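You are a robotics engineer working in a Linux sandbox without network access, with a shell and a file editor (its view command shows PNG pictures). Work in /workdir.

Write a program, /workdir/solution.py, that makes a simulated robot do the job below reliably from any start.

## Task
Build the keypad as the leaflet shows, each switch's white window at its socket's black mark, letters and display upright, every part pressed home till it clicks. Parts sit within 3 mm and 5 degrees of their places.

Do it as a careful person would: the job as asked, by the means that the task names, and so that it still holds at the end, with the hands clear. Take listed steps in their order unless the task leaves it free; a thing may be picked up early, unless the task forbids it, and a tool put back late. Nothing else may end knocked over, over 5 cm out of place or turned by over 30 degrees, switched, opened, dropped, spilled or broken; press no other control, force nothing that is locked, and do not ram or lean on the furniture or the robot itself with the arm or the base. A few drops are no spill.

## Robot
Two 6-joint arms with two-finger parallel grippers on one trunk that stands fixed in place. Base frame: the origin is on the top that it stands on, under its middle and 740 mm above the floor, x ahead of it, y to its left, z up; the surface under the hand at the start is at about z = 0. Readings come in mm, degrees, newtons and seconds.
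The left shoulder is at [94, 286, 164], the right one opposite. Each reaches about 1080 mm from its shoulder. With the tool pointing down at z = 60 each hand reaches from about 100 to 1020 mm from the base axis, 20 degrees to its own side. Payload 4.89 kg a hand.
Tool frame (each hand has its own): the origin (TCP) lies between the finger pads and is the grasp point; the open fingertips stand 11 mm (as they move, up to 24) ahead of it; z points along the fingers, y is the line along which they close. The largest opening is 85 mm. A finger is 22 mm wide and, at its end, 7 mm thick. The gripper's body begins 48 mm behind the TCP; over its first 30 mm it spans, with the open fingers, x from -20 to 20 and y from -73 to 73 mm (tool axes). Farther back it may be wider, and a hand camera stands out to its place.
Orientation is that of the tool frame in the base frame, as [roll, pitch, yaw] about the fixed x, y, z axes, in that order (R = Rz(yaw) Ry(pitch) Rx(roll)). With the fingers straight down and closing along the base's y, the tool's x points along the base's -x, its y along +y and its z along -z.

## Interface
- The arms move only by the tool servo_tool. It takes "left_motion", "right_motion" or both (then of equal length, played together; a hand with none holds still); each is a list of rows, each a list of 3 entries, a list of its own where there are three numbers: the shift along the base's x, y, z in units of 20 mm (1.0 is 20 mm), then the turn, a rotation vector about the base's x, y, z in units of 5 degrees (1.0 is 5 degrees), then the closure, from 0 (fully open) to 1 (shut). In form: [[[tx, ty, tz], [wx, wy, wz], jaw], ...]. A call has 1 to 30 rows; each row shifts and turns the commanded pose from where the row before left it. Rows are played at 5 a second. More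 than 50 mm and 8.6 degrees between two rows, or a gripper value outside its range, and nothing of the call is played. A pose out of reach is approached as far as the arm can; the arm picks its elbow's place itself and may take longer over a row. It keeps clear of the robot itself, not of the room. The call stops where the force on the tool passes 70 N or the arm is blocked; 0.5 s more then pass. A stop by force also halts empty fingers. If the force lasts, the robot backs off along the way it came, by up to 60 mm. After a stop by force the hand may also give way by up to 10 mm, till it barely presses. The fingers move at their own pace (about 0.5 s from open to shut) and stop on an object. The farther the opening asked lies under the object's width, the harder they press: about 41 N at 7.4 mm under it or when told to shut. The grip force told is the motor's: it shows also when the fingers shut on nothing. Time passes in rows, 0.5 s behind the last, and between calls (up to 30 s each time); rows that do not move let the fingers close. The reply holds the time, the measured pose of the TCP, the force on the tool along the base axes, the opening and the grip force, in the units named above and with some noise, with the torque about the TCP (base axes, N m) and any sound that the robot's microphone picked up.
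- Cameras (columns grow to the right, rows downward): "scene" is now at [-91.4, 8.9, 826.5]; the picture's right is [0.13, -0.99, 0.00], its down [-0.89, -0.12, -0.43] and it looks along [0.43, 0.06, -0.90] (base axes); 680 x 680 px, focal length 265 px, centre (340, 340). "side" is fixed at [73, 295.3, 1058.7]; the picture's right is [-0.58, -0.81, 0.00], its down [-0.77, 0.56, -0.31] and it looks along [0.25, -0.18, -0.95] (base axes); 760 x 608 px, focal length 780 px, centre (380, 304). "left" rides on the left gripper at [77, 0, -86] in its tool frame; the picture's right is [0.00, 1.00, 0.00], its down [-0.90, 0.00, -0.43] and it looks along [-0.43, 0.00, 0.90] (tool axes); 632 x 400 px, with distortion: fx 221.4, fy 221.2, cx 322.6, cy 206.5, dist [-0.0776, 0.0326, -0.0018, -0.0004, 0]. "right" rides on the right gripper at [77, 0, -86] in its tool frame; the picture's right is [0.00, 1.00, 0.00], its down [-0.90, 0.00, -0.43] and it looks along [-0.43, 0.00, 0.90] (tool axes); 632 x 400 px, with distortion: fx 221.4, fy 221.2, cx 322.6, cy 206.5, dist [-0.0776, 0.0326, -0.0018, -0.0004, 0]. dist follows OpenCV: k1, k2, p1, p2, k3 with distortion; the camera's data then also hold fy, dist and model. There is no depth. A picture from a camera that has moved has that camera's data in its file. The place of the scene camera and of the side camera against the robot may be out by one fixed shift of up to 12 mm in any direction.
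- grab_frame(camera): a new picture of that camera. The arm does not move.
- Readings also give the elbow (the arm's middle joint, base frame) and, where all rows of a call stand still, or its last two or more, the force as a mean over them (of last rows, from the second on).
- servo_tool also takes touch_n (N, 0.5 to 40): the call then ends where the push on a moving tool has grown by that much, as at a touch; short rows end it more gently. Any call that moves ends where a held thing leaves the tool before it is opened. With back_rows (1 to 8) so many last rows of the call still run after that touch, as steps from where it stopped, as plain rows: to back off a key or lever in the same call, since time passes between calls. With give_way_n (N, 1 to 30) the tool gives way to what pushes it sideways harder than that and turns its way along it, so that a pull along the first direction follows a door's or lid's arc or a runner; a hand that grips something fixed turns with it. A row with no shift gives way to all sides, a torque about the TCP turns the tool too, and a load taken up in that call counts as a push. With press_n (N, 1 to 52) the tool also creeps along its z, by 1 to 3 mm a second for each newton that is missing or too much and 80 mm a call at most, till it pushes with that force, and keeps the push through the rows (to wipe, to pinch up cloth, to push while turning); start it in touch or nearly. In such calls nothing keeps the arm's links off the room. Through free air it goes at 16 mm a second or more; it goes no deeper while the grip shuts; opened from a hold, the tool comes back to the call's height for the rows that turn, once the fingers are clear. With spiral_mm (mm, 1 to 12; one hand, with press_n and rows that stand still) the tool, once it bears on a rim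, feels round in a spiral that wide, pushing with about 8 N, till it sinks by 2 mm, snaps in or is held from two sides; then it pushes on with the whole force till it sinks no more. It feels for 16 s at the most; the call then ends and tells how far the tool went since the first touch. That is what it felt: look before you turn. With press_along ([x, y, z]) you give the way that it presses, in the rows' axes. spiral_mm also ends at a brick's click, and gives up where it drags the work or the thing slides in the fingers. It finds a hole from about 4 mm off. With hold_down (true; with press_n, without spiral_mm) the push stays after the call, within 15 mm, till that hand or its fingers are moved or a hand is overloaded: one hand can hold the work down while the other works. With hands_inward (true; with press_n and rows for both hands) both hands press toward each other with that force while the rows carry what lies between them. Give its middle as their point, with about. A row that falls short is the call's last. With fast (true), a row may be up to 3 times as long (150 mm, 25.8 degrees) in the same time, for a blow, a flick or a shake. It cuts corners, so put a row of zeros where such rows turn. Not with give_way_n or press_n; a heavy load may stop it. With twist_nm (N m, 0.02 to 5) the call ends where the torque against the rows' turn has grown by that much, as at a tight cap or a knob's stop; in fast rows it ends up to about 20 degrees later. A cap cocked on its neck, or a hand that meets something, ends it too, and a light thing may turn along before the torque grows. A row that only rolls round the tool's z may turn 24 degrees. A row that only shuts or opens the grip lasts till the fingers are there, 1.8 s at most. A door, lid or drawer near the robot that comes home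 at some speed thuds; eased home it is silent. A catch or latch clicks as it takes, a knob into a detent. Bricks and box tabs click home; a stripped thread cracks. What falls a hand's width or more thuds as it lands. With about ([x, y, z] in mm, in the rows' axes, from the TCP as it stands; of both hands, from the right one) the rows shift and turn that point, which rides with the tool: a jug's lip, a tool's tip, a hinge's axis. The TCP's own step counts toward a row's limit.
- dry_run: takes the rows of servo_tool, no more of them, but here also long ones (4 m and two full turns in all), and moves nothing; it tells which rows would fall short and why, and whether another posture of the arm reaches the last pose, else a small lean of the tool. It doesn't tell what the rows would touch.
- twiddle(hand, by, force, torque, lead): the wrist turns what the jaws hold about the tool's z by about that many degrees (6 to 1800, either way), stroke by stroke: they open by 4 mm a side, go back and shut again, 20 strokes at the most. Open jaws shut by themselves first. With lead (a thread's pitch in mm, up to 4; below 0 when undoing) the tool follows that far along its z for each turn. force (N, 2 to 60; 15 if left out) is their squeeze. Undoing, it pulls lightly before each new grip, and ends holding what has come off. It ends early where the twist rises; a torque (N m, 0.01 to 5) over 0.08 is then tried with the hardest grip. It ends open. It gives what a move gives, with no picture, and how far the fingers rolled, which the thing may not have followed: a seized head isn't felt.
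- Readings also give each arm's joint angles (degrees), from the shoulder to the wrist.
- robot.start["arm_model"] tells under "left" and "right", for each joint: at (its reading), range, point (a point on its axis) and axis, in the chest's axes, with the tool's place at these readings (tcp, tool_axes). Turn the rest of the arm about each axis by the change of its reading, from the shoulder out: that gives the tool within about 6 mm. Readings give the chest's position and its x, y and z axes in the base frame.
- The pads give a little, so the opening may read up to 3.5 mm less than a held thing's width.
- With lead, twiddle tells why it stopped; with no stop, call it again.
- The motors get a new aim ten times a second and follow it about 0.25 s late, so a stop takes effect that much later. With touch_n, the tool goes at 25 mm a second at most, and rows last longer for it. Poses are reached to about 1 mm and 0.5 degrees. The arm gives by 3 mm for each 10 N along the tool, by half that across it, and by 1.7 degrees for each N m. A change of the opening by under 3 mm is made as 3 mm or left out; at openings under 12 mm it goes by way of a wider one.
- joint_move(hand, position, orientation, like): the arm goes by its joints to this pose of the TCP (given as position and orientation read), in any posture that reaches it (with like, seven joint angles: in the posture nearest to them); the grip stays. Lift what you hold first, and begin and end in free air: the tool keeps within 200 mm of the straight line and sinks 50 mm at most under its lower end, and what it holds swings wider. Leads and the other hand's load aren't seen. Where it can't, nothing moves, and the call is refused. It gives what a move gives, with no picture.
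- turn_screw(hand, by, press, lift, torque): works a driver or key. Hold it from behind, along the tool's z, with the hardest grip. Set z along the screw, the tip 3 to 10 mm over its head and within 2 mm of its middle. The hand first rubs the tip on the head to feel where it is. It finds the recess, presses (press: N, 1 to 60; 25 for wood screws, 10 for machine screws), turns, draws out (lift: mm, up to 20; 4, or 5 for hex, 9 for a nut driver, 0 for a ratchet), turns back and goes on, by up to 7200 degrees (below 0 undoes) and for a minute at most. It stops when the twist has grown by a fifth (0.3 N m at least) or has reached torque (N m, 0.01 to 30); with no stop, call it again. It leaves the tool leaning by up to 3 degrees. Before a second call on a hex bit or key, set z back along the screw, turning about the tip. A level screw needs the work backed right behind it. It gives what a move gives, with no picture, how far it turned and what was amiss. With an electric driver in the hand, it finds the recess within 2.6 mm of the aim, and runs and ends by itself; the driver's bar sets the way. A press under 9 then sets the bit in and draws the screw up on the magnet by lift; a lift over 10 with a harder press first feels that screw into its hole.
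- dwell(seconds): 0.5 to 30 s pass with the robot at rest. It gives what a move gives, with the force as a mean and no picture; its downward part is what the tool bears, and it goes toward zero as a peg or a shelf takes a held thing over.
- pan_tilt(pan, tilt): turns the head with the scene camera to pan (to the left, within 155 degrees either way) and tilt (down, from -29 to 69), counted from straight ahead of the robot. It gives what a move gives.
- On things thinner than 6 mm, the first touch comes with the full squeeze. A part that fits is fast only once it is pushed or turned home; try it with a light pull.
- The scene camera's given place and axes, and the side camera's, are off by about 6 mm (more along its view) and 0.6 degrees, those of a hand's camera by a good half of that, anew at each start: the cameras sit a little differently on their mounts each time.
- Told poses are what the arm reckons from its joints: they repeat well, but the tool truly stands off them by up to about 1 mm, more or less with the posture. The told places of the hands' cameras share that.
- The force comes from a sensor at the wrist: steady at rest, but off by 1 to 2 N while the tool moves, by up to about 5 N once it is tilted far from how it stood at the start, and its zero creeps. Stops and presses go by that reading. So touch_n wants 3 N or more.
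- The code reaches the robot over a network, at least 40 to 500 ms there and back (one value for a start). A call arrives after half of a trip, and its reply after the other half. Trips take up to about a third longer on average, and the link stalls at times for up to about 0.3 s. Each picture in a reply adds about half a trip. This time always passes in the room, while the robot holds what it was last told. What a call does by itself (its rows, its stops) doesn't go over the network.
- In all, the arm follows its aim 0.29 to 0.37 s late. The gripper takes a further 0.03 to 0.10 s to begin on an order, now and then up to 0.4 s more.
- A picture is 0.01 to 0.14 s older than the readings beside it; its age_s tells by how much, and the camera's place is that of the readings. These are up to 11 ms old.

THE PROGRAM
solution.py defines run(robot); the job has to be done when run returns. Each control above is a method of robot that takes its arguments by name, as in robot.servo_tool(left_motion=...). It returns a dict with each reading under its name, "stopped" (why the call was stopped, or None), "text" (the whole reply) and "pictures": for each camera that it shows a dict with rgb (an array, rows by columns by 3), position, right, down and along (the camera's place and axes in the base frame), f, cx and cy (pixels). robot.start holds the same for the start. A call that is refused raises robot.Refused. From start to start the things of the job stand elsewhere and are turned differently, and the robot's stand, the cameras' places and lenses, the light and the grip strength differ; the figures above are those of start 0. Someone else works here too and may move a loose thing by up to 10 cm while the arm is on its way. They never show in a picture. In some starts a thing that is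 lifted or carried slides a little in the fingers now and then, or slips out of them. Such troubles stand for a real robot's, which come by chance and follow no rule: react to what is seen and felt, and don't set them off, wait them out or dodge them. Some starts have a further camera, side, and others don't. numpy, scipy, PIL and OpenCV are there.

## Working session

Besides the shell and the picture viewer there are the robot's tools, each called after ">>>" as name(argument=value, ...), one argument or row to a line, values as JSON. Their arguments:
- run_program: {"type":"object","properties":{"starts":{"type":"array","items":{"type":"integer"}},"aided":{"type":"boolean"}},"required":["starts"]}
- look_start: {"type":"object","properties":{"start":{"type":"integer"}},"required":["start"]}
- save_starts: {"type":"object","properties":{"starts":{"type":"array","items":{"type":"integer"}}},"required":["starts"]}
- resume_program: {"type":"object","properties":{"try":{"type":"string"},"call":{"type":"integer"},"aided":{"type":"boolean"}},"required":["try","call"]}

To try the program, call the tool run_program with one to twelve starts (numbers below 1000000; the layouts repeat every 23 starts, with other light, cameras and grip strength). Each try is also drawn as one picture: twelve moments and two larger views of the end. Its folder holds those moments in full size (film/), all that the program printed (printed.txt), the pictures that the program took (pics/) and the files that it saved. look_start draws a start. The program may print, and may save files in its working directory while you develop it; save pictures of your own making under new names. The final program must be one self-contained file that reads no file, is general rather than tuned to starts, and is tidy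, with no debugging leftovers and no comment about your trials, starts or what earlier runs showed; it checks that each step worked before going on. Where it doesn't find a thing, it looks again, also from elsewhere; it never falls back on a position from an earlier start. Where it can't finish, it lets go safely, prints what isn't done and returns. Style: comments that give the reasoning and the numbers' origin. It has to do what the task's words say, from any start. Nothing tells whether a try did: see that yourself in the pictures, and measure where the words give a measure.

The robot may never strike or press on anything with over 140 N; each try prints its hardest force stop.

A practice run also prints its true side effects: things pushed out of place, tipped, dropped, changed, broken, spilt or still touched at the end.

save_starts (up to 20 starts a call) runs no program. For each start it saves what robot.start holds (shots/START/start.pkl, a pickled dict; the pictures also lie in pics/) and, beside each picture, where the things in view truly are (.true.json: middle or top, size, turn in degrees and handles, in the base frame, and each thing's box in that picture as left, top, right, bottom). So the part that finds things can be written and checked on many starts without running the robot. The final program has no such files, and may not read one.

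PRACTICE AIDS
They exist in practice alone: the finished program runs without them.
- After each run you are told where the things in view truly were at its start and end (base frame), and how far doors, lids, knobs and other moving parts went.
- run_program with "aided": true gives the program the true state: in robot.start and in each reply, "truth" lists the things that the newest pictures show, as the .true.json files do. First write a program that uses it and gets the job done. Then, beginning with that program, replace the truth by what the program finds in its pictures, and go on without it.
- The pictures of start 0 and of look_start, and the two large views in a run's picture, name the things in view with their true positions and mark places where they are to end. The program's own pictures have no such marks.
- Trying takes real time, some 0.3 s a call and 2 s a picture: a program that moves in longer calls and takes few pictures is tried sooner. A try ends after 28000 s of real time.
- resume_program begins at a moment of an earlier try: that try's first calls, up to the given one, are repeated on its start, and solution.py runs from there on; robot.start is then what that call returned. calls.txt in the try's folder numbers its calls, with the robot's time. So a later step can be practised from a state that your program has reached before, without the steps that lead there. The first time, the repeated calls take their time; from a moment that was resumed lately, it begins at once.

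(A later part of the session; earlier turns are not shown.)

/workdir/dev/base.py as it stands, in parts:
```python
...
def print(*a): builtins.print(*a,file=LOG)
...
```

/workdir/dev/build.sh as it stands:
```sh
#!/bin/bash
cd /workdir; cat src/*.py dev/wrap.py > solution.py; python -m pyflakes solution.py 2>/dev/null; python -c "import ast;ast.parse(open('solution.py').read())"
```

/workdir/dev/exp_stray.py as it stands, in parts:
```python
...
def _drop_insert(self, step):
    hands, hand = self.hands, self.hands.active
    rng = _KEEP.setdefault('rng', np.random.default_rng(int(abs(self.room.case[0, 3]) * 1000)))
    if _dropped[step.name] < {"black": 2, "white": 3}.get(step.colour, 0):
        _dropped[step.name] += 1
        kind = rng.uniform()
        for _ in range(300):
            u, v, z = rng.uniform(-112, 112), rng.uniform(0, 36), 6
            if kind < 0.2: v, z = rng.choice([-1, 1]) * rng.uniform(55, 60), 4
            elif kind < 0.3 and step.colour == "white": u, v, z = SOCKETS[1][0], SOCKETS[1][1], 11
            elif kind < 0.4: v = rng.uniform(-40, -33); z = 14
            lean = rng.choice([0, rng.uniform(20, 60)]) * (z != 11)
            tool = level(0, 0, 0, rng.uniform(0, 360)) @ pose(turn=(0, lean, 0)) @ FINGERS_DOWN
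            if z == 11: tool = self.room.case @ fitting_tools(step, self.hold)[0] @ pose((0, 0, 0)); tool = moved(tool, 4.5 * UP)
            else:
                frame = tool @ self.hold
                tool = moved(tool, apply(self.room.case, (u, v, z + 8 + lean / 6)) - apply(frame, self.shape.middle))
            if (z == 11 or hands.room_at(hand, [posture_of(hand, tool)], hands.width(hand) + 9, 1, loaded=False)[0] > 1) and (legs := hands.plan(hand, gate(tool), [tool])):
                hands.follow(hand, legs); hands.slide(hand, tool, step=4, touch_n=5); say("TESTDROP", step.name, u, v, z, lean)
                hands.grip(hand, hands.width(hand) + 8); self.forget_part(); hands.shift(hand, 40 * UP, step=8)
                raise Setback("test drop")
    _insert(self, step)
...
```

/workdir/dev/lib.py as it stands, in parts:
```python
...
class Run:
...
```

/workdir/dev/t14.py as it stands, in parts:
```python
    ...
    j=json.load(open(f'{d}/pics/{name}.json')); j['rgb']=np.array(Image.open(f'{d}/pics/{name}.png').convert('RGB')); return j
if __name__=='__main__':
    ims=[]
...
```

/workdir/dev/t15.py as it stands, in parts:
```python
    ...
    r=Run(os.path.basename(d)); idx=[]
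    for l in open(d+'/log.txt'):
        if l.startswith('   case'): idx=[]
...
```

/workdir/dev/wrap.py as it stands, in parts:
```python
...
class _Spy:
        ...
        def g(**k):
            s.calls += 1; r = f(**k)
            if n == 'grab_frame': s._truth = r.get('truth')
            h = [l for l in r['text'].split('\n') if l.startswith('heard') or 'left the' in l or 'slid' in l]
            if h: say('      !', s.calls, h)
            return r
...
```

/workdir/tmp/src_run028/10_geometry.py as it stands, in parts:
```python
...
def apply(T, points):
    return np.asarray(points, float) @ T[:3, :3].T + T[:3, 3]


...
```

>>> run_program(
  starts=[139,140,141,142,143,144,145,146],
  aided=true,
)

```text
start 139: the program ran to its end; ended at 2148 s after 1093 calls; force stops 0; side effects: none; picture: runs/029_start139/film.png
truly, at the start (base frame, mm): keypad case middle [345.0, 14.0, 18.0], turned 93.0 degrees; key switch middle [348.0, 219.0, 9.0], turned 39.0 degrees; key switch middle [178.0, 390.0, 9.0], turned 155.0 degrees; key switch middle [433.0, 413.0, 9.0], turned -160.0 degrees; key switch middle [268.0, 207.0, 9.0], turned -49.0 degrees; key switch middle [199.0, 300.0, 9.0], turned 103.0 degrees; key switch middle [415.0, 219.0, 9.0], turned 149.0 degrees; key switch middle [196.0, 227.0, 9.0], turned 102.0 degrees; key switch middle [366.0, 410.0, 8.0], turned -66.0 degrees; score display middle [440.0, -9.0, 6.0], turned 70.0 degrees; tall keycap middle [309.0, -285.0, 6.0], turned -165.0 degrees; tall keycap middle [287.0, -229.0, 6.0], turned -147.0 degrees; tall keycap middle [359.0, -264.0, 6.0], turned 67.0 degrees; tall keycap middle [258.0, -6.0, 6.0], turned 111.0 degrees; tall keycap middle [466.0, -103.0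, 6.0], turned 91.0 degrees; tall keycap middle [400.0, -370.0, 6.0], turned 6.0 degrees
truly, at the end (base frame, mm): keypad case middle [345.0, 14.0, 18.0], turned 93.0 degrees; key switch middle [368.0, -66.0, 23.0], turned 93.0 degrees; key switch middle [367.0, -47.0, 23.0], turned 93.0 degrees; key switch middle [366.0, -28.0, 23.0], turned 93.0 degrees; key switch middle [365.0, -9.0, 23.0], turned 92.0 degrees; key switch middle [363.0, 39.0, 23.0], turned 93.0 degrees; key switch middle [362.0, 58.0, 23.0], turned 93.0 degrees; key switch middle [361.0, 77.0, 23.0], turned 93.0 degrees; key switch middle [360.0, 96.0, 23.0], turned 93.0 degrees; score display middle [321.0, 13.0, 28.0], turned 93.0 degrees; tall keycap middle [368.0, -66.0, 34.0], turned 93.0 degrees; tall keycap middle [367.0, -47.0, 34.0], turned 93.0 degrees; tall keycap middle [359.0, -264.0, 6.0], turned 67.0 degrees; tall keycap middle [258.0, -6.0, 6.0], turned 111.0 degrees; tall keycap middle [483.0, -89.0, 6.0], turned 101.0 degrees; tall keycap middle [400.0, -370.0, 6.0], turned 6.0 degrees
the display: test drop
the display: test drop
the display: the fingers have no room round it
the white cap: test drop
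the white cap: test drop
the white cap: test drop
The keypad is built; every part clicked home.

start 140: the program ran to its end; ended at 3576 s after 2150 calls; force stops 0; side effects: none; picture: runs/029_start140/film.png
truly, at the start (base frame, mm): keypad case middle [338.0, 50.0, 18.0], turned -90.0 degrees; key switch middle [461.0, 183.0, 9.0], turned -66.0 degrees; key switch middle [306.0, 346.0, 15.0], turned -97.0 degrees; key switch middle [390.0, 420.0, 8.0], turned 139.0 degrees; key switch middle [206.0, 82.0, 9.0], turned 131.0 degrees; key switch middle [163.0, 355.0, 9.0], turned -137.0 degrees; key switch middle [472.0, 229.0, 9.0], turned -126.0 degrees; key switch middle [166.0, 255.0, 9.0], turned 179.0 degrees; key switch middle [377.0, 203.0, 9.0], turned -135.0 degrees; score display middle [455.0, -256.0, 6.0], turned 133.0 degrees; tall keycap middle [471.0, -55.0, 6.0], turned 16.0 degrees; tall keycap middle [437.0, -177.0, 6.0], turned -47.0 degrees; tall keycap middle [474.0, 4.0, 6.0], turned 4.0 degrees; tall keycap middle [399.0, -299.0, 6.0], turned 147.0 degrees; tall keycap middle [209.0, -409.0, 6.0], turned -68.0 degrees; tall keycap middle [345.0, -385.0, 6.0], turned 146.0 degrees
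truly, at the end (base frame, mm): keypad case middle [337.0, 50.0, 18.0], turned -90.0 degrees; key switch middle [318.0, 131.0, 23.0], turned -90.0 degrees; key switch middle [318.0, 112.0, 23.0], turned -90.0 degrees; key switch middle [318.0, 93.0, 23.0], turned -90.0 degrees; key switch middle [318.0, 74.0, 23.0], turned -90.0 degrees; key switch middle [319.0, 26.0, 23.0], turned -90.0 degrees; key switch middle [319.0, 7.0, 23.0], turned -90.0 degrees; key switch middle [319.0, -12.0, 23.0], turned -90.0 degrees; key switch middle [319.0, -31.0, 23.0], turned -90.0 degrees; score display middle [361.0, 50.0, 28.0], turned -90.0 degrees; tall keycap middle [318.0, 131.0, 34.0], turned -90.0 degrees; tall keycap middle [318.0, 112.0, 34.0], turned -90.0 degrees; tall keycap middle [474.0, 4.0, 6.0], turned 4.0 degrees; tall keycap middle [399.0, -299.0, 6.0], turned 147.0 degrees; tall keycap middle [209.0, -409.0, 6.0], turned -68.0 degrees; tall keycap middle [345.0, -385.0, 6.0], turned 146.0 degrees
the red switch: it is no longer where it was
the display: test drop
the display: the fingers have no room round it
the display: the fingers have no room round it
the display: it is no longer where it was
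the display: it is no longer where it was
the display: the fingers have no room round it
the display: it is no longer where it was
the display: the fingers have no room round it
the display: the fingers have no room round it
the display: the fingers have no room round it
the display: the fingers have no room round it
the display: the fingers have no room round it
the display: it is no longer where it was
the display: test drop
the white cap: test drop
The keypad is built; every part clicked home.

start 141: the program ran to its end; ended at 4458 s after 2354 calls; force stops 1, the hardest at 70 N; side effects: none; picture: runs/029_start141/film.png
truly, at the start (base frame, mm): keypad case middle [213.0, 3.0, 18.0], turned 179.0 degrees; key switch middle [295.0, 117.0, 9.0], turned 62.0 degrees; key switch middle [196.0, 197.0, 9.0], turned -153.0 degrees; key switch middle [331.0, 330.0, 15.0], turned -89.0 degrees; key switch middle [193.0, 247.0, 9.0], turned 118.0 degrees; key switch middle [171.0, 387.0, 9.0], turned -156.0 degrees; key switch middle [378.0, 170.0, 9.0], turned -59.0 degrees; key switch middle [179.0, 117.0, 9.0], turned -110.0 degrees; key switch middle [332.0, 295.0, 15.0], turned -89.0 degrees; score display middle [353.0, -256.0, 6.0], turned -158.0 degrees; tall keycap middle [386.0, -138.0, 6.0], turned -118.0 degrees; tall keycap middle [283.0, -288.0, 6.0], turned -35.0 degrees; tall keycap middle [248.0, -391.0, 6.0], turned 160.0 degrees; tall keycap middle [324.0, -435.0, 6.0], turned -25.0 degrees; tall keycap middle [251.0, -96.0, 6.0], turned 27.0 degrees; tall keycap middle [125.0, -74.0, 6.0], turned 3.0 degrees
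truly, at the end (base frame, mm): keypad case middle [213.0, 3.0, 18.0], turned 179.0 degrees; key switch middle [295.0, 20.0, 23.0], turned 179.0 degrees; key switch middle [276.0, 21.0, 23.0], turned 179.0 degrees; key switch middle [257.0, 21.0, 23.0], turned 179.0 degrees; key switch middle [238.0, 22.0, 23.0], turned 179.0 degrees; key switch middle [190.0, 22.0, 23.0], turned 179.0 degrees; key switch middle [171.0, 23.0, 23.0], turned 179.0 degrees; key switch middle [152.0, 23.0, 23.0], turned 179.0 degrees; key switch middle [133.0, 24.0, 23.0], turned 179.0 degrees; score display middle [203.0, 41.0, 32.0], turned -60.0 degrees; tall keycap middle [295.0, 20.0, 34.0], turned 179.0 degrees; tall keycap middle [276.0, 21.0, 34.0], turned 179.0 degrees; tall keycap middle [248.0, -391.0, 6.0], turned 160.0 degrees; tall keycap middle [324.0, -435.0, 6.0], turned -25.0 degrees; tall keycap middle [251.0, -96.0, 6.0], turned 27.0 degrees; tall keycap middle [125.0, -74.0, 6.0], turned 3.0 degrees
the pink switch: it does not go into its place
the display: test drop
the display: the fingers did not close on it squarely
the display: the fingers have no room round it
the display: the fingers have no room round it
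the display: it is no longer where it was
the display: it is no longer where it was
the display: test drop
the display: it is no longer where it was
the display: the fingers have no room round it
the display: the fingers have no room round it
the display: the fingers have no room round it
the display: the fingers have no room round it
the display: the fingers have no room round it
the display: the fingers have no room round it
the display: the fingers have no room round it
the display: the fingers have no room round it
the white cap: test drop
the white cap: test drop
the white cap: test drop
The keypad is built; every part clicked home.

start 142: the program ran to its end; ended at 4522 s after 2797 calls; force stops 0; side effects: none; picture: runs/029_start142/film.png
truly, at the start (base frame, mm): keypad case middle [284.0, 169.0, 18.0], turned 10.0 degrees; key switch middle [377.0, 333.0, 9.0], turned -167.0 degrees; key switch middle [248.0, 388.0, 15.0], turned -90.0 degrees; key switch middle [289.0, 478.0, 9.0], turned 142.0 degrees; key switch middle [396.0, 264.0, 9.0], turned -6.0 degrees; key switch middle [201.0, 328.0, 9.0], turned 63.0 degrees; key switch middle [393.0, 369.0, 9.0], turned -142.0 degrees; key switch middle [184.0, 365.0, 9.0], turned -173.0 degrees; key switch middle [409.0, 431.0, 9.0], turned 48.0 degrees; score display middle [236.0, -216.0, 6.0], turned -6.0 degrees; tall keycap middle [390.0, -267.0, 6.0], turned 21.0 degrees; tall keycap middle [213.0, 12.0, 6.0], turned 175.0 degrees; tall keycap middle [79.0, 28.0, 6.0], turned 132.0 degrees; tall keycap middle [265.0, 34.0, 6.0], turned -68.0 degrees; tall keycap middle [427.0, -102.0, 6.0], turned 63.0 degrees; tall keycap middle [242.0, -58.0, 6.0], turned 79.0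 degrees
truly, at the end (base frame, mm): keypad case middle [284.0, 169.0, 18.0], turned 10.0 degrees; key switch middle [207.0, 137.0, 23.0], turned 10.0 degrees; key switch middle [226.0, 140.0, 23.0], turned 10.0 degrees; key switch middle [245.0, 143.0, 23.0], turned 9.0 degrees; key switch middle [263.0, 146.0, 23.0], turned 10.0 degrees; key switch middle [311.0, 154.0, 23.0], turned 9.0 degrees; key switch middle [329.0, 158.0, 23.0], turned 10.0 degrees; key switch middle [348.0, 161.0, 23.0], turned 10.0 degrees; key switch middle [367.0, 164.0, 23.0], turned 10.0 degrees; score display middle [221.0, 96.0, 20.0], turned -102.0 degrees; tall keycap middle [207.0, 137.0, 34.0], turned 10.0 degrees; tall keycap middle [350.0, -123.0, 6.0], turned 29.0 degrees; tall keycap middle [79.0, 28.0, 6.0], turned 132.0 degrees; tall keycap middle [265.0, 34.0, 6.0], turned -68.0 degrees; tall keycap middle [427.0, -102.0, 6.0], turned 63.0 degrees; tall keycap middle [242.0, -58.0, 6.0], turned 79.0 degrees
the display: test drop
the display: something is in the fingers' way
the display: the fingers have no room round it
the display: the fingers have no room round it
the display: the fingers have no room round it
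the display: the fingers have no room round it
the display: it is no longer where it was
the display: it is no longer where it was
the display: it is no longer where it was
the display: the fingers have no room round it
the display: it is no longer where it was
the display: the fingers have no room round it
the display: it is no longer where it was
the display: the fingers have no room round it
the display: the fingers have no room round it
the display: it is no longer where it was
the white cap: test drop
Stopped: the job is taking far too long.
Not fitted: the white cap.

start 143: the program ran to its end; ended at 3284 s after 1697 calls; force stops 0; side effects: none; picture: runs/029_start143/film.png
truly, at the start (base frame, mm): keypad case middle [219.0, 14.0, 18.0], turned 23.0 degrees; key switch middle [402.0, 270.0, 15.0], turned -62.0 degrees; key switch middle [101.0, 167.0, 9.0], turned -14.0 degrees; key switch middle [368.0, 408.0, 9.0], turned 80.0 degrees; key switch middle [179.0, 136.0, 9.0], turned -144.0 degrees; key switch middle [204.0, 248.0, 9.0], turned -90.0 degrees; key switch middle [443.0, 167.0, 9.0], turned 54.0 degrees; key switch middle [359.0, 168.0, 9.0], turned -53.0 degrees; key switch middle [386.0, 301.0, 15.0], turned -62.0 degrees; score display middle [369.0, -140.0, 6.0], turned 63.0 degrees; tall keycap middle [564.0, -266.0, 6.0], turned -147.0 degrees; tall keycap middle [404.0, -70.0, 6.0], turned 113.0 degrees; tall keycap middle [446.0, 14.0, 6.0], turned -164.0 degrees; tall keycap middle [314.0, -182.0, 6.0], turned 70.0 degrees; tall keycap middle [364.0, -440.0, 6.0], turned 149.0 degrees; tall keycap middle [321.0, -106.0, 6.0], turned -142.0 degrees
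truly, at the end (base frame, mm): keypad case middle [220.0, 14.0, 18.0], turned 23.0 degrees; key switch middle [152.0, -35.0, 23.0], turned 23.0 degrees; key switch middle [170.0, -28.0, 23.0], turned 23.0 degrees; key switch middle [188.0, -20.0, 23.0], turned 22.0 degrees; key switch middle [205.0, -13.0, 23.0], turned 22.0 degrees; key switch middle [249.0, 6.0, 23.0], turned 23.0 degrees; key switch middle [267.0, 13.0, 23.0], turned 23.0 degrees; key switch middle [284.0, 21.0, 23.0], turned 23.0 degrees; key switch middle [302.0, 28.0, 23.0], turned 22.0 degrees; score display middle [210.0, 36.0, 28.0], turned 23.0 degrees; tall keycap middle [152.0, -35.0, 34.0], turned 23.0 degrees; tall keycap middle [170.0, -28.0, 34.0], turned 22.0 degrees; tall keycap middle [446.0, 14.0, 6.0], turned -164.0 degrees; tall keycap middle [314.0, -182.0, 6.0], turned 70.0 degrees; tall keycap middle [364.0, -440.0, 6.0], turned 149.0 degrees; tall keycap middle [321.0, -106.0, 6.0], turned -142.0 degrees
the display: test drop
the display: the fingers have no room round it
the display: the fingers have no room round it
the display: test drop
the display: it is no longer where it was
the display: the fingers have no room round it
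the white cap: test drop
the white cap: test drop
the white cap: test drop
The keypad is built; every part clicked home.

start 144: the program ran to its end; ended at 2717 s after 1572 calls; force stops 0; side effects: none; picture: runs/029_start144/film.png
truly, at the start (base frame, mm): keypad case middle [338.0, 53.0, 18.0], turned -82.0 degrees; key switch middle [422.0, 211.0, 9.0], turned -155.0 degrees; key switch middle [239.0, 325.0, 15.0], turned -101.0 degrees; key switch middle [226.0, 195.0, 9.0], turned -101.0 degrees; key switch middle [454.0, 279.0, 9.0], turned -123.0 degrees; key switch middle [433.0, 114.0, 9.0], turned 14.0 degrees; key switch middle [310.0, 231.0, 9.0], turned 156.0 degrees; key switch middle [463.0, 338.0, 9.0], turned 48.0 degrees; score display middle [466.0, 13.0, 6.0], turned 22.0 degrees; tall keycap middle [476.0, -359.0, 6.0], turned -157.0 degrees; tall keycap middle [375.0, -355.0, 6.0], turned 150.0 degrees; tall keycap middle [221.0, 129.0, 6.0], turned 134.0 degrees; tall keycap middle [410.0, -130.0, 6.0], turned -82.0 degrees; tall keycap middle [394.0, -184.0, 6.0], turned -45.0 degrees; tall keycap middle [168.0, -216.0, 6.0], turned -17.0 degrees; tall keycap middle [170.0, -296.0, 6.0], turned 15.0 degrees
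truly, at the end (base frame, mm): keypad case middle [338.0, 53.0, 18.0], turned -82.0 degrees; key switch middle [308.0, 131.0, 23.0], turned -82.0 degrees; key switch middle [311.0, 112.0, 23.0], turned -82.0 degrees; key switch middle [316.0, 74.0, 23.0], turned -82.0 degrees; key switch middle [322.0, 26.0, 23.0], turned -83.0 degrees; key switch middle [325.0, 8.0, 23.0], turned -82.0 degrees; key switch middle [327.0, -11.0, 23.0], turned -82.0 degrees; key switch middle [330.0, -30.0, 23.0], turned -82.0 degrees; score display middle [362.0, 56.0, 28.0], turned -83.0 degrees; tall keycap middle [308.0, 131.0, 34.0], turned -82.0 degrees; tall keycap middle [311.0, 112.0, 34.0], turned -82.0 degrees; tall keycap middle [221.0, 129.0, 6.0], turned 134.0 degrees; tall keycap middle [410.0, -130.0, 6.0], turned -82.0 degrees; tall keycap middle [394.0, -184.0, 6.0], turned -45.0 degrees; tall keycap middle [168.0, -216.0, 6.0], turned -17.0 degrees; tall keycap middle [170.0, -296.0, 6.0], turned 15.0 degrees
the display: test drop
the display: test drop
the display: the fingers have no room round it
the display: the fingers have no room round it
the display: the fingers have no room round it
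the display: the fingers have no room round it
the display: the fingers have no room round it
the white cap: test drop
the white cap: test drop
the white cap: test drop
The keypad is built; every part clicked home.

start 145: the program ran to its end; ended at 2076 s after 1213 calls; force stops 1, the hardest at 84 N; side effects: none; picture: runs/029_start145/film.png
truly, at the start (base frame, mm): keypad case middle [227.0, 90.0, 18.0], turned -11.0 degrees; key switch middle [423.0, 208.0, 9.0], turned 127.0 degrees; key switch middle [164.0, 305.0, 9.0], turned -10.0 degrees; key switch middle [473.0, 422.0, 9.0], turned -162.0 degrees; key switch middle [197.0, 236.0, 9.0], turned 8.0 degrees; key switch middle [108.0, 289.0, 9.0], turned 103.0 degrees; key switch middle [345.0, 190.0, 9.0], turned 84.0 degrees; key switch middle [294.0, 283.0, 15.0], turned -88.0 degrees; key switch middle [462.0, 310.0, 9.0], turned -32.0 degrees; score display middle [586.0, -152.0, 6.0], turned -52.0 degrees; tall keycap middle [357.0, -93.0, 6.0], turned -33.0 degrees; tall keycap middle [371.0, -240.0, 6.0], turned -135.0 degrees; tall keycap middle [488.0, -200.0, 6.0], turned 60.0 degrees; tall keycap middle [129.0, -107.0, 6.0], turned -36.0 degrees; tall keycap middle [287.0, -129.0, 6.0], turned 108.0 degrees; tall keycap middle [496.0, 138.0, 6.0], turned -174.0 degrees
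truly, at the end (base frame, mm): keypad case middle [227.0, 91.0, 18.0], turned -12.0 degrees; key switch middle [144.0, 89.0, 23.0], turned -12.0 degrees; key switch middle [162.0, 85.0, 23.0], turned -12.0 degrees; key switch middle [181.0, 81.0, 23.0], turned -12.0 degrees; key switch middle [200.0, 78.0, 23.0], turned -12.0 degrees; key switch middle [247.0, 68.0, 23.0], turned -12.0 degrees; key switch middle [265.0, 64.0, 23.0], turned -12.0 degrees; key switch middle [284.0, 60.0, 23.0], turned -12.0 degrees; key switch middle [303.0, 56.0, 23.0], turned -12.0 degrees; score display middle [232.0, 115.0, 28.0], turned -12.0 degrees; tall keycap middle [144.0, 89.0, 34.0], turned -12.0 degrees; tall keycap middle [162.0, 85.0, 34.0], turned -12.0 degrees; tall keycap middle [488.0, -200.0, 6.0], turned 60.0 degrees; tall keycap middle [129.0, -107.0, 6.0], turned -36.0 degrees; tall keycap middle [287.0, -129.0, 6.0], turned 108.0 degrees; tall keycap middle [496.0, 138.0, 6.0], turned -174.0 degrees
the orange switch: it slipped out of the fingers
the display: test drop
the display: test drop
the white cap: test drop
the white cap: its letter now seems to stand the other way
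the white cap: test drop
the white cap: test drop
The keypad is built; every part clicked home.

start 146: the program ran to its end; ended at 2405 s after 1344 calls; force stops 0; side effects: none; picture: runs/029_start146/film.png
truly, at the start (base frame, mm): keypad case middle [327.0, 15.0, 18.0], turned -87.0 degrees; key switch middle [248.0, 171.0, 9.0], turned -109.0 degrees; key switch middle [302.0, 409.0, 9.0], turned -53.0 degrees; key switch middle [386.0, 383.0, 9.0], turned -136.0 degrees; key switch middle [240.0, 214.0, 9.0], turned -67.0 degrees; key switch middle [224.0, 375.0, 9.0], turned 178.0 degrees; key switch middle [199.0, 61.0, 9.0], turned -23.0 degrees; key switch middle [349.0, 270.0, 9.0], turned 174.0 degrees; key switch middle [439.0, 292.0, 15.0], turned -118.0 degrees; score display middle [467.0, -365.0, 6.0], turned 30.0 degrees; tall keycap middle [232.0, -173.0, 6.0], turned -84.0 degrees; tall keycap middle [402.0, -141.0, 6.0], turned 121.0 degrees; tall keycap middle [469.0, 30.0, 6.0], turned 34.0 degrees; tall keycap middle [434.0, -32.0, 6.0], turned -126.0 degrees; tall keycap middle [163.0, -243.0, 6.0], turned -136.0 degrees; tall keycap middle [392.0, -428.0, 6.0], turned -132.0 degrees
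truly, at the end (base frame, mm): keypad case middle [327.0, 16.0, 18.0], turned -87.0 degrees; key switch middle [303.0, 95.0, 23.0], turned -87.0 degrees; key switch middle [305.0, 76.0, 23.0], turned -87.0 degrees; key switch middle [306.0, 57.0, 23.0], turned -87.0 degrees; key switch middle [307.0, 38.0, 23.0], turned -86.0 degrees; key switch middle [310.0, -10.0, 23.0], turned -86.0 degrees; key switch middle [311.0, -29.0, 23.0], turned -87.0 degrees; key switch middle [312.0, -48.0, 23.0], turned -87.0 degrees; key switch middle [313.0, -67.0, 23.0], turned -87.0 degrees; score display middle [351.0, 17.0, 28.0], turned -87.0 degrees; tall keycap middle [303.0, 95.0, 34.0], turned -87.0 degrees; tall keycap middle [305.0, 76.0, 34.0], turned -87.0 degrees; tall keycap middle [469.0, 30.0, 6.0], turned 34.0 degrees; tall keycap middle [434.0, -32.0, 6.0], turned -126.0 degrees; tall keycap middle [163.0, -243.0, 6.0], turned -136.0 degrees; tall keycap middle [392.0, -428.0, 6.0], turned -132.0 degrees
the display: test drop
the display: the fingers have no room round it
the display: the fingers have no room round it
the display: test drop
the white cap: test drop
the white cap: test drop
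the white cap: it is no longer where it was
the white cap: test drop
The keypad is built; every part clicked home.
```

```bash
cd /workdir/dev; ./build.sh; cat > t20.py <<'EOF'
"""each stray recognition of a run against the truth"""
from lib import *
import re,os
def truth_of(r,i,colour,place):
    T=[t for t in r.d['views'][i]['truth'] or [] if ('display' in t['name'])==(colour=='black') and ('display' in t['name'] or 'keycap' in t['name'])]
    return min(T,key=lambda t:norm(np.array(t['centre'])-place),default=None)
def cases(prefix):
    for d in sorted(glob.glob(f'/workdir/runs/{prefix}*')):
        r=Run(os.path.basename(d)); pics=[]; last=None; n=0
        L=open(d+'/log.txt').read().split('\n')
        for k,l in enumerate(L):
            s=l.strip()
            if s.startswith('pic'): pics.append(int(s.split()[1]))
            if s.startswith('TESTDROP'): n+=1
            if s.startswith('seen') and L[k-1].strip().startswith('first'):
                yield r,d[-3:],n,list(pics),s,L[k+1].strip()
if __name__=='__main__':
    prev=None
    for r,name,n,pics,s,nxt in cases(sys.argv[1]):
        if nxt.startswith('pic'): continue
        w=s.split(); colour=w[1]; p=np.array(re.search(r'\[(.*?)\]',s)[1].split(),float); g=lambda k:float(w[w.index(k)+1])
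        t=truth_of(r,pics[-1],colour,p); v=r.d['views'][pics[-1]]
        head=f"\n{name}.{n} {colour} true {apply(inv(v['case']),t['centre']).round() if t else None} {t and t.get('yaw')}:"
        if head!=prev: print(head,end=' ')
        prev=head
        print(f"[{pics[-1]} d{norm((p-t['centre'])[:2]) if t else -1:.0f} z{p[2]:.0f} y{g('yaw'):.0f} t{g('tilt'):.0f} u{g('un'):.2f} {nxt.replace('SETBACK ','')[:5] if 'grasp' in nxt else '-'}]",end='')
EOF
python t20.py 029 | cut -c1-330
```

```text
139.2 black true [66. 30.  6.] 45.0: [99 d7 z15 y53 t13 u0.08 -][118 d1 z22 y45 t2 u0.04 grasp]
139.3 white true [90. 12. 11.] 138.0: [146 d4 z31 y24 t98 u0.18 grasp]
139.4 white true [-119.   -8.    6.] 164.0: [168 d0 z22 y164 t2 u0.02 grasp]
139.5 white true [-59.  33.   6.] -129.0: [182 d1 z22 y-129 t4 u0.08 grasp]
140.1 black true [ 6. 23.  9.] -153.0: [108 d2 z21 y-162 t108 u0.29 -][128 d12 z26 y-99 t91 u0.30 -][144 d11 z25 y-142 t89 u0.30 grasp][164 d8 z23 y-171 t34 u0.18 grasp][183 d7 z29 y-85 t175 u0.15 -][199 d12 z25 y-142 t89 u0.32 grasp][217 d12 z25 y-116 t90 u0.30 -][233 d7 z22 y4 t178 u0.16 -][259 d15 z27 y141 t168 u0.27 -][297 d
140.2 black true [-35.  30.   8.] 47.0: [495 d0 z24 y47 t4 u0.18 grasp]
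140.3 white true [-62. -19.  13.] -90.0: [509 d1 z29 y-90 t2 u0.01 -]
141.1 black true [ 92. -64.  -7.] -87.0: [114 d160 z20 y106 t153 u0.65 grasp][132 d19 z-2 y-125 t80 u0.27 -][152 d13 z6 y-80 t70 u0.18 -][183 d43 z7 y-120 t138 u0.21 grasp][213 d25 z25 y119 t81 u0.14 grasp][237 d3 z12 y-87 t38 u0.11 grasp]
141.2 black true [ 16. -40.  10.] -49.0: [253 d10 z28 y174 t87 u0.24 grasp][270 d6 z20 y112 t91 u0.22 -]
141.2 black true [ 16. -40.  10.] -46.0: [296 d32 z-3 y116 t79 u0.17 -][323 d33 z6 y-134 t154 u0.10 -]
141.2 black true [ 16. -41.  10.] -42.0: [350 d36 z-3 y42 t73 u0.10 -]
141.2 black true [ 15. -38.  10.] -51.0: [380 d18 z24 y-169 t91 u0.39 -]
141.2 black true [ 14. -39.  10.] -42.0: [410 d33 z-6 y-29 t75 u0.06 -]
141.2 black true [ 15. -36.   9.] -56.0: [441 d9 z22 y95 t44 u0.29 -][473 d27 z5 y172 t96 u0.15 -]
141.3 white true [-95.   2.   9.] -86.0: [493 d9 z29 y-2 t102 u0.10 grasp]
141.5 white true [-63.  34.   6.] -77.0: [520 d0 z23 y-76 t2 u0.05 grasp]
142.1 black true [-74. -62.  -3.] -103.0: [102 d20 z5 y-86 t87 u0.16 grasp][117 d37 z-9 y158 t154 u0.04 -][131 d38 z-10 y158 t151 u0.04 -][147 d109 z19 y101 t164 u0.18 -][178 d24 z9 y-172 t21 u0.28 -][230 d131 z22 y8 t5 u0.40 grasp][276 d17 z7 y21 t95 u0.10 grasp][320 d142 z38 y-88 t164 u0.35 grasp][361 d131 z3 y-74 t89 u0.39 -]
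142.1 black true [-75. -62.  -3.] -179.0: [495 d19 z14 y174 t135 u0.19 grasp]
142.1 black true [-75. -62.  -3.] -102.0: [536 d131 z6 y99 t90 u0.36 -][591 d126 z23 y-85 t175 u0.26 -][643 d231 z18 y27 t101 u0.24 grasp]
142.2 white true [ 15. -41.   5.] 177.0: [671 d1 z23 y177 t2 u0.02 grasp]
143.1 black true [39. 28.  6.] -45.0: [84 d24 z17 y-12 t106 u0.22 -][110 d11 z22 y-164 t84 u0.27 -][140 d1 z23 y-47 t3 u0.17 grasp]
143.2 black true [76. 17. 10.] 91.0: [165 d8 z38 y-87 t157 u0.10 grasp][193 d12 z22 y-58 t91 u0.09 -][232 d6 z32 y91 t92 u0.04 grasp]
143.3 white true [-47.  13.   6.] -22.0: [262 d0 z22 y-21 t2 u0.05 grasp]
143.4 white true [114. -22.   6.] 122.0: [279 d0 z34 y-135 t114 u0.21 grasp]
143.5 white true [-15.  -1.   6.] -97.0: [306 d0 z34 y-6 t180 u0.02 grasp]
144.2 black true [-8.  1.  8.] -134.0: [93 d13 z23 y-85 t93 u0.31 -][120 d19 z15 y-172 t91 u0.31 -][149 d14 z16 y17 t72 u0.32 -][193 d3 z25 y25 t98 u0.35 -][238 d12 z21 y45 t78 u0.37 -][283 d1 z24 y40 t9 u0.21 grasp]
144.4 white true [50.  1.  5.] 157.0: [319 d1 z22 y157 t3 u0.04 grasp]
145.0 orange true [ 165. -153.  -16.] -33.0: [70 d177 z20 y-52 t24 u0.12 grasp]
145.1 black true [ 52. -68. -12.] -163.0: [105 d6 z10 y-163 t90 u0.03 grasp]
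145.2 black true [-57.  14.   6.] -3.0: [124 d2 z23 y-3 t0 u0.16 grasp]
145.3 white true [42. 28.  6.] -168.0: [149 d4 z25 y-166 t1 u0.23 grasp][164 d2 z22 y-166 t5 u0.08 grasp]
145.4 white true [38. 35.  6.] 94.0: [179 d0 z22 y94 t3 u0.04 grasp]
145.5 white true [  7.  57. -13.] -65.0: [197 d5 z9 y-64 t95 u0.05 grasp]
146.1 black true [107.  30.  11.] 45.0: [101 d7 z28 y-39 t151 u0.24 -][119 d5 z23 y132 t148 u0.34 -][137 d4 z29 y46 t41 u0.07 grasp]
146.3 white true [-66.  16.   6.] -3.0: [183 d1 z33 y87 t179 u0.04 grasp]
146.4 white true [-56.  29.   6.] 116.0: [204 d3 z25 y122 t5 u0.28 grasp][219 d1 z22 y116 t4 u0.13 grasp]
146.5 white true [ 97. -31.   6.] -125.0: [233 d1 z22 y-126 t3 u0.09 grasp]
```

```bash
cd /workdir; ls; ls src dev; wc -l src/*.py; cat dev/build.sh
```

```text
dev
pics
runs
shots
solution.py
src
start0
tmp
dev:
b1.py
b2.py
b3.py
b4.py
b5.py
b6.py
b7.py
b8.py
base.py
bench.py
build.sh
cam.py
case0.py
case1.py
case1L.py
col0.py
col1.py
colr.py
crops.py
dbg.py
e1.py
e2.py
e3.py
e4.py
e5.py
e6.py
e7.py
e8.py
ed.py
exp_drop.py
exp_grip.py
exp_near.py
exp_stray.py
fail0.py
fit0.py
hue0.py
j.py
kin.py
kin0.py
leaf.py
leaf1.py
leaf2.py
let0.py
lib.py
mkset.py
plan0.py
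pushes.py
reach0.py
sheet.py
slid.py
sumlog.py
surv0.py
t1.py
t10.py
t11.py
t12.py
t13.py
t14.py
t15.py
t16.py
t17.py
t18.py
t19.py
t2.py
t20.py
t3.py
t4.py
t5.py
t6.py
t7.py
t8.py
t9.py
top.py
tried.py
truth.py
w2.py
w3.py
w4.py
wire.py
wrap.py
x.py

src:
05_dev.py
10_geometry.py
20_arm.py
30_view.py
40_bench.py
50_hands.py
60_parts.py
65_find.py
70_scout.py
80_grasp.py
90_job.py
     4 src/05_dev.py
   120 src/10_geometry.py
   137 src/20_arm.py
   128 src/30_view.py
   155 src/40_bench.py
   264 src/50_hands.py
   132 src/60_parts.py
   383 src/65_find.py
   332 src/70_scout.py
   148 src/80_grasp.py
   355 src/90_job.py
  2158 total
#!/bin/bash
cd /workdir; cat src/*.py dev/wrap.py > solution.py; python -m pyflakes solution.py 2>/dev/null; python -c "import ast;ast.parse(open('solution.py').read())"
```

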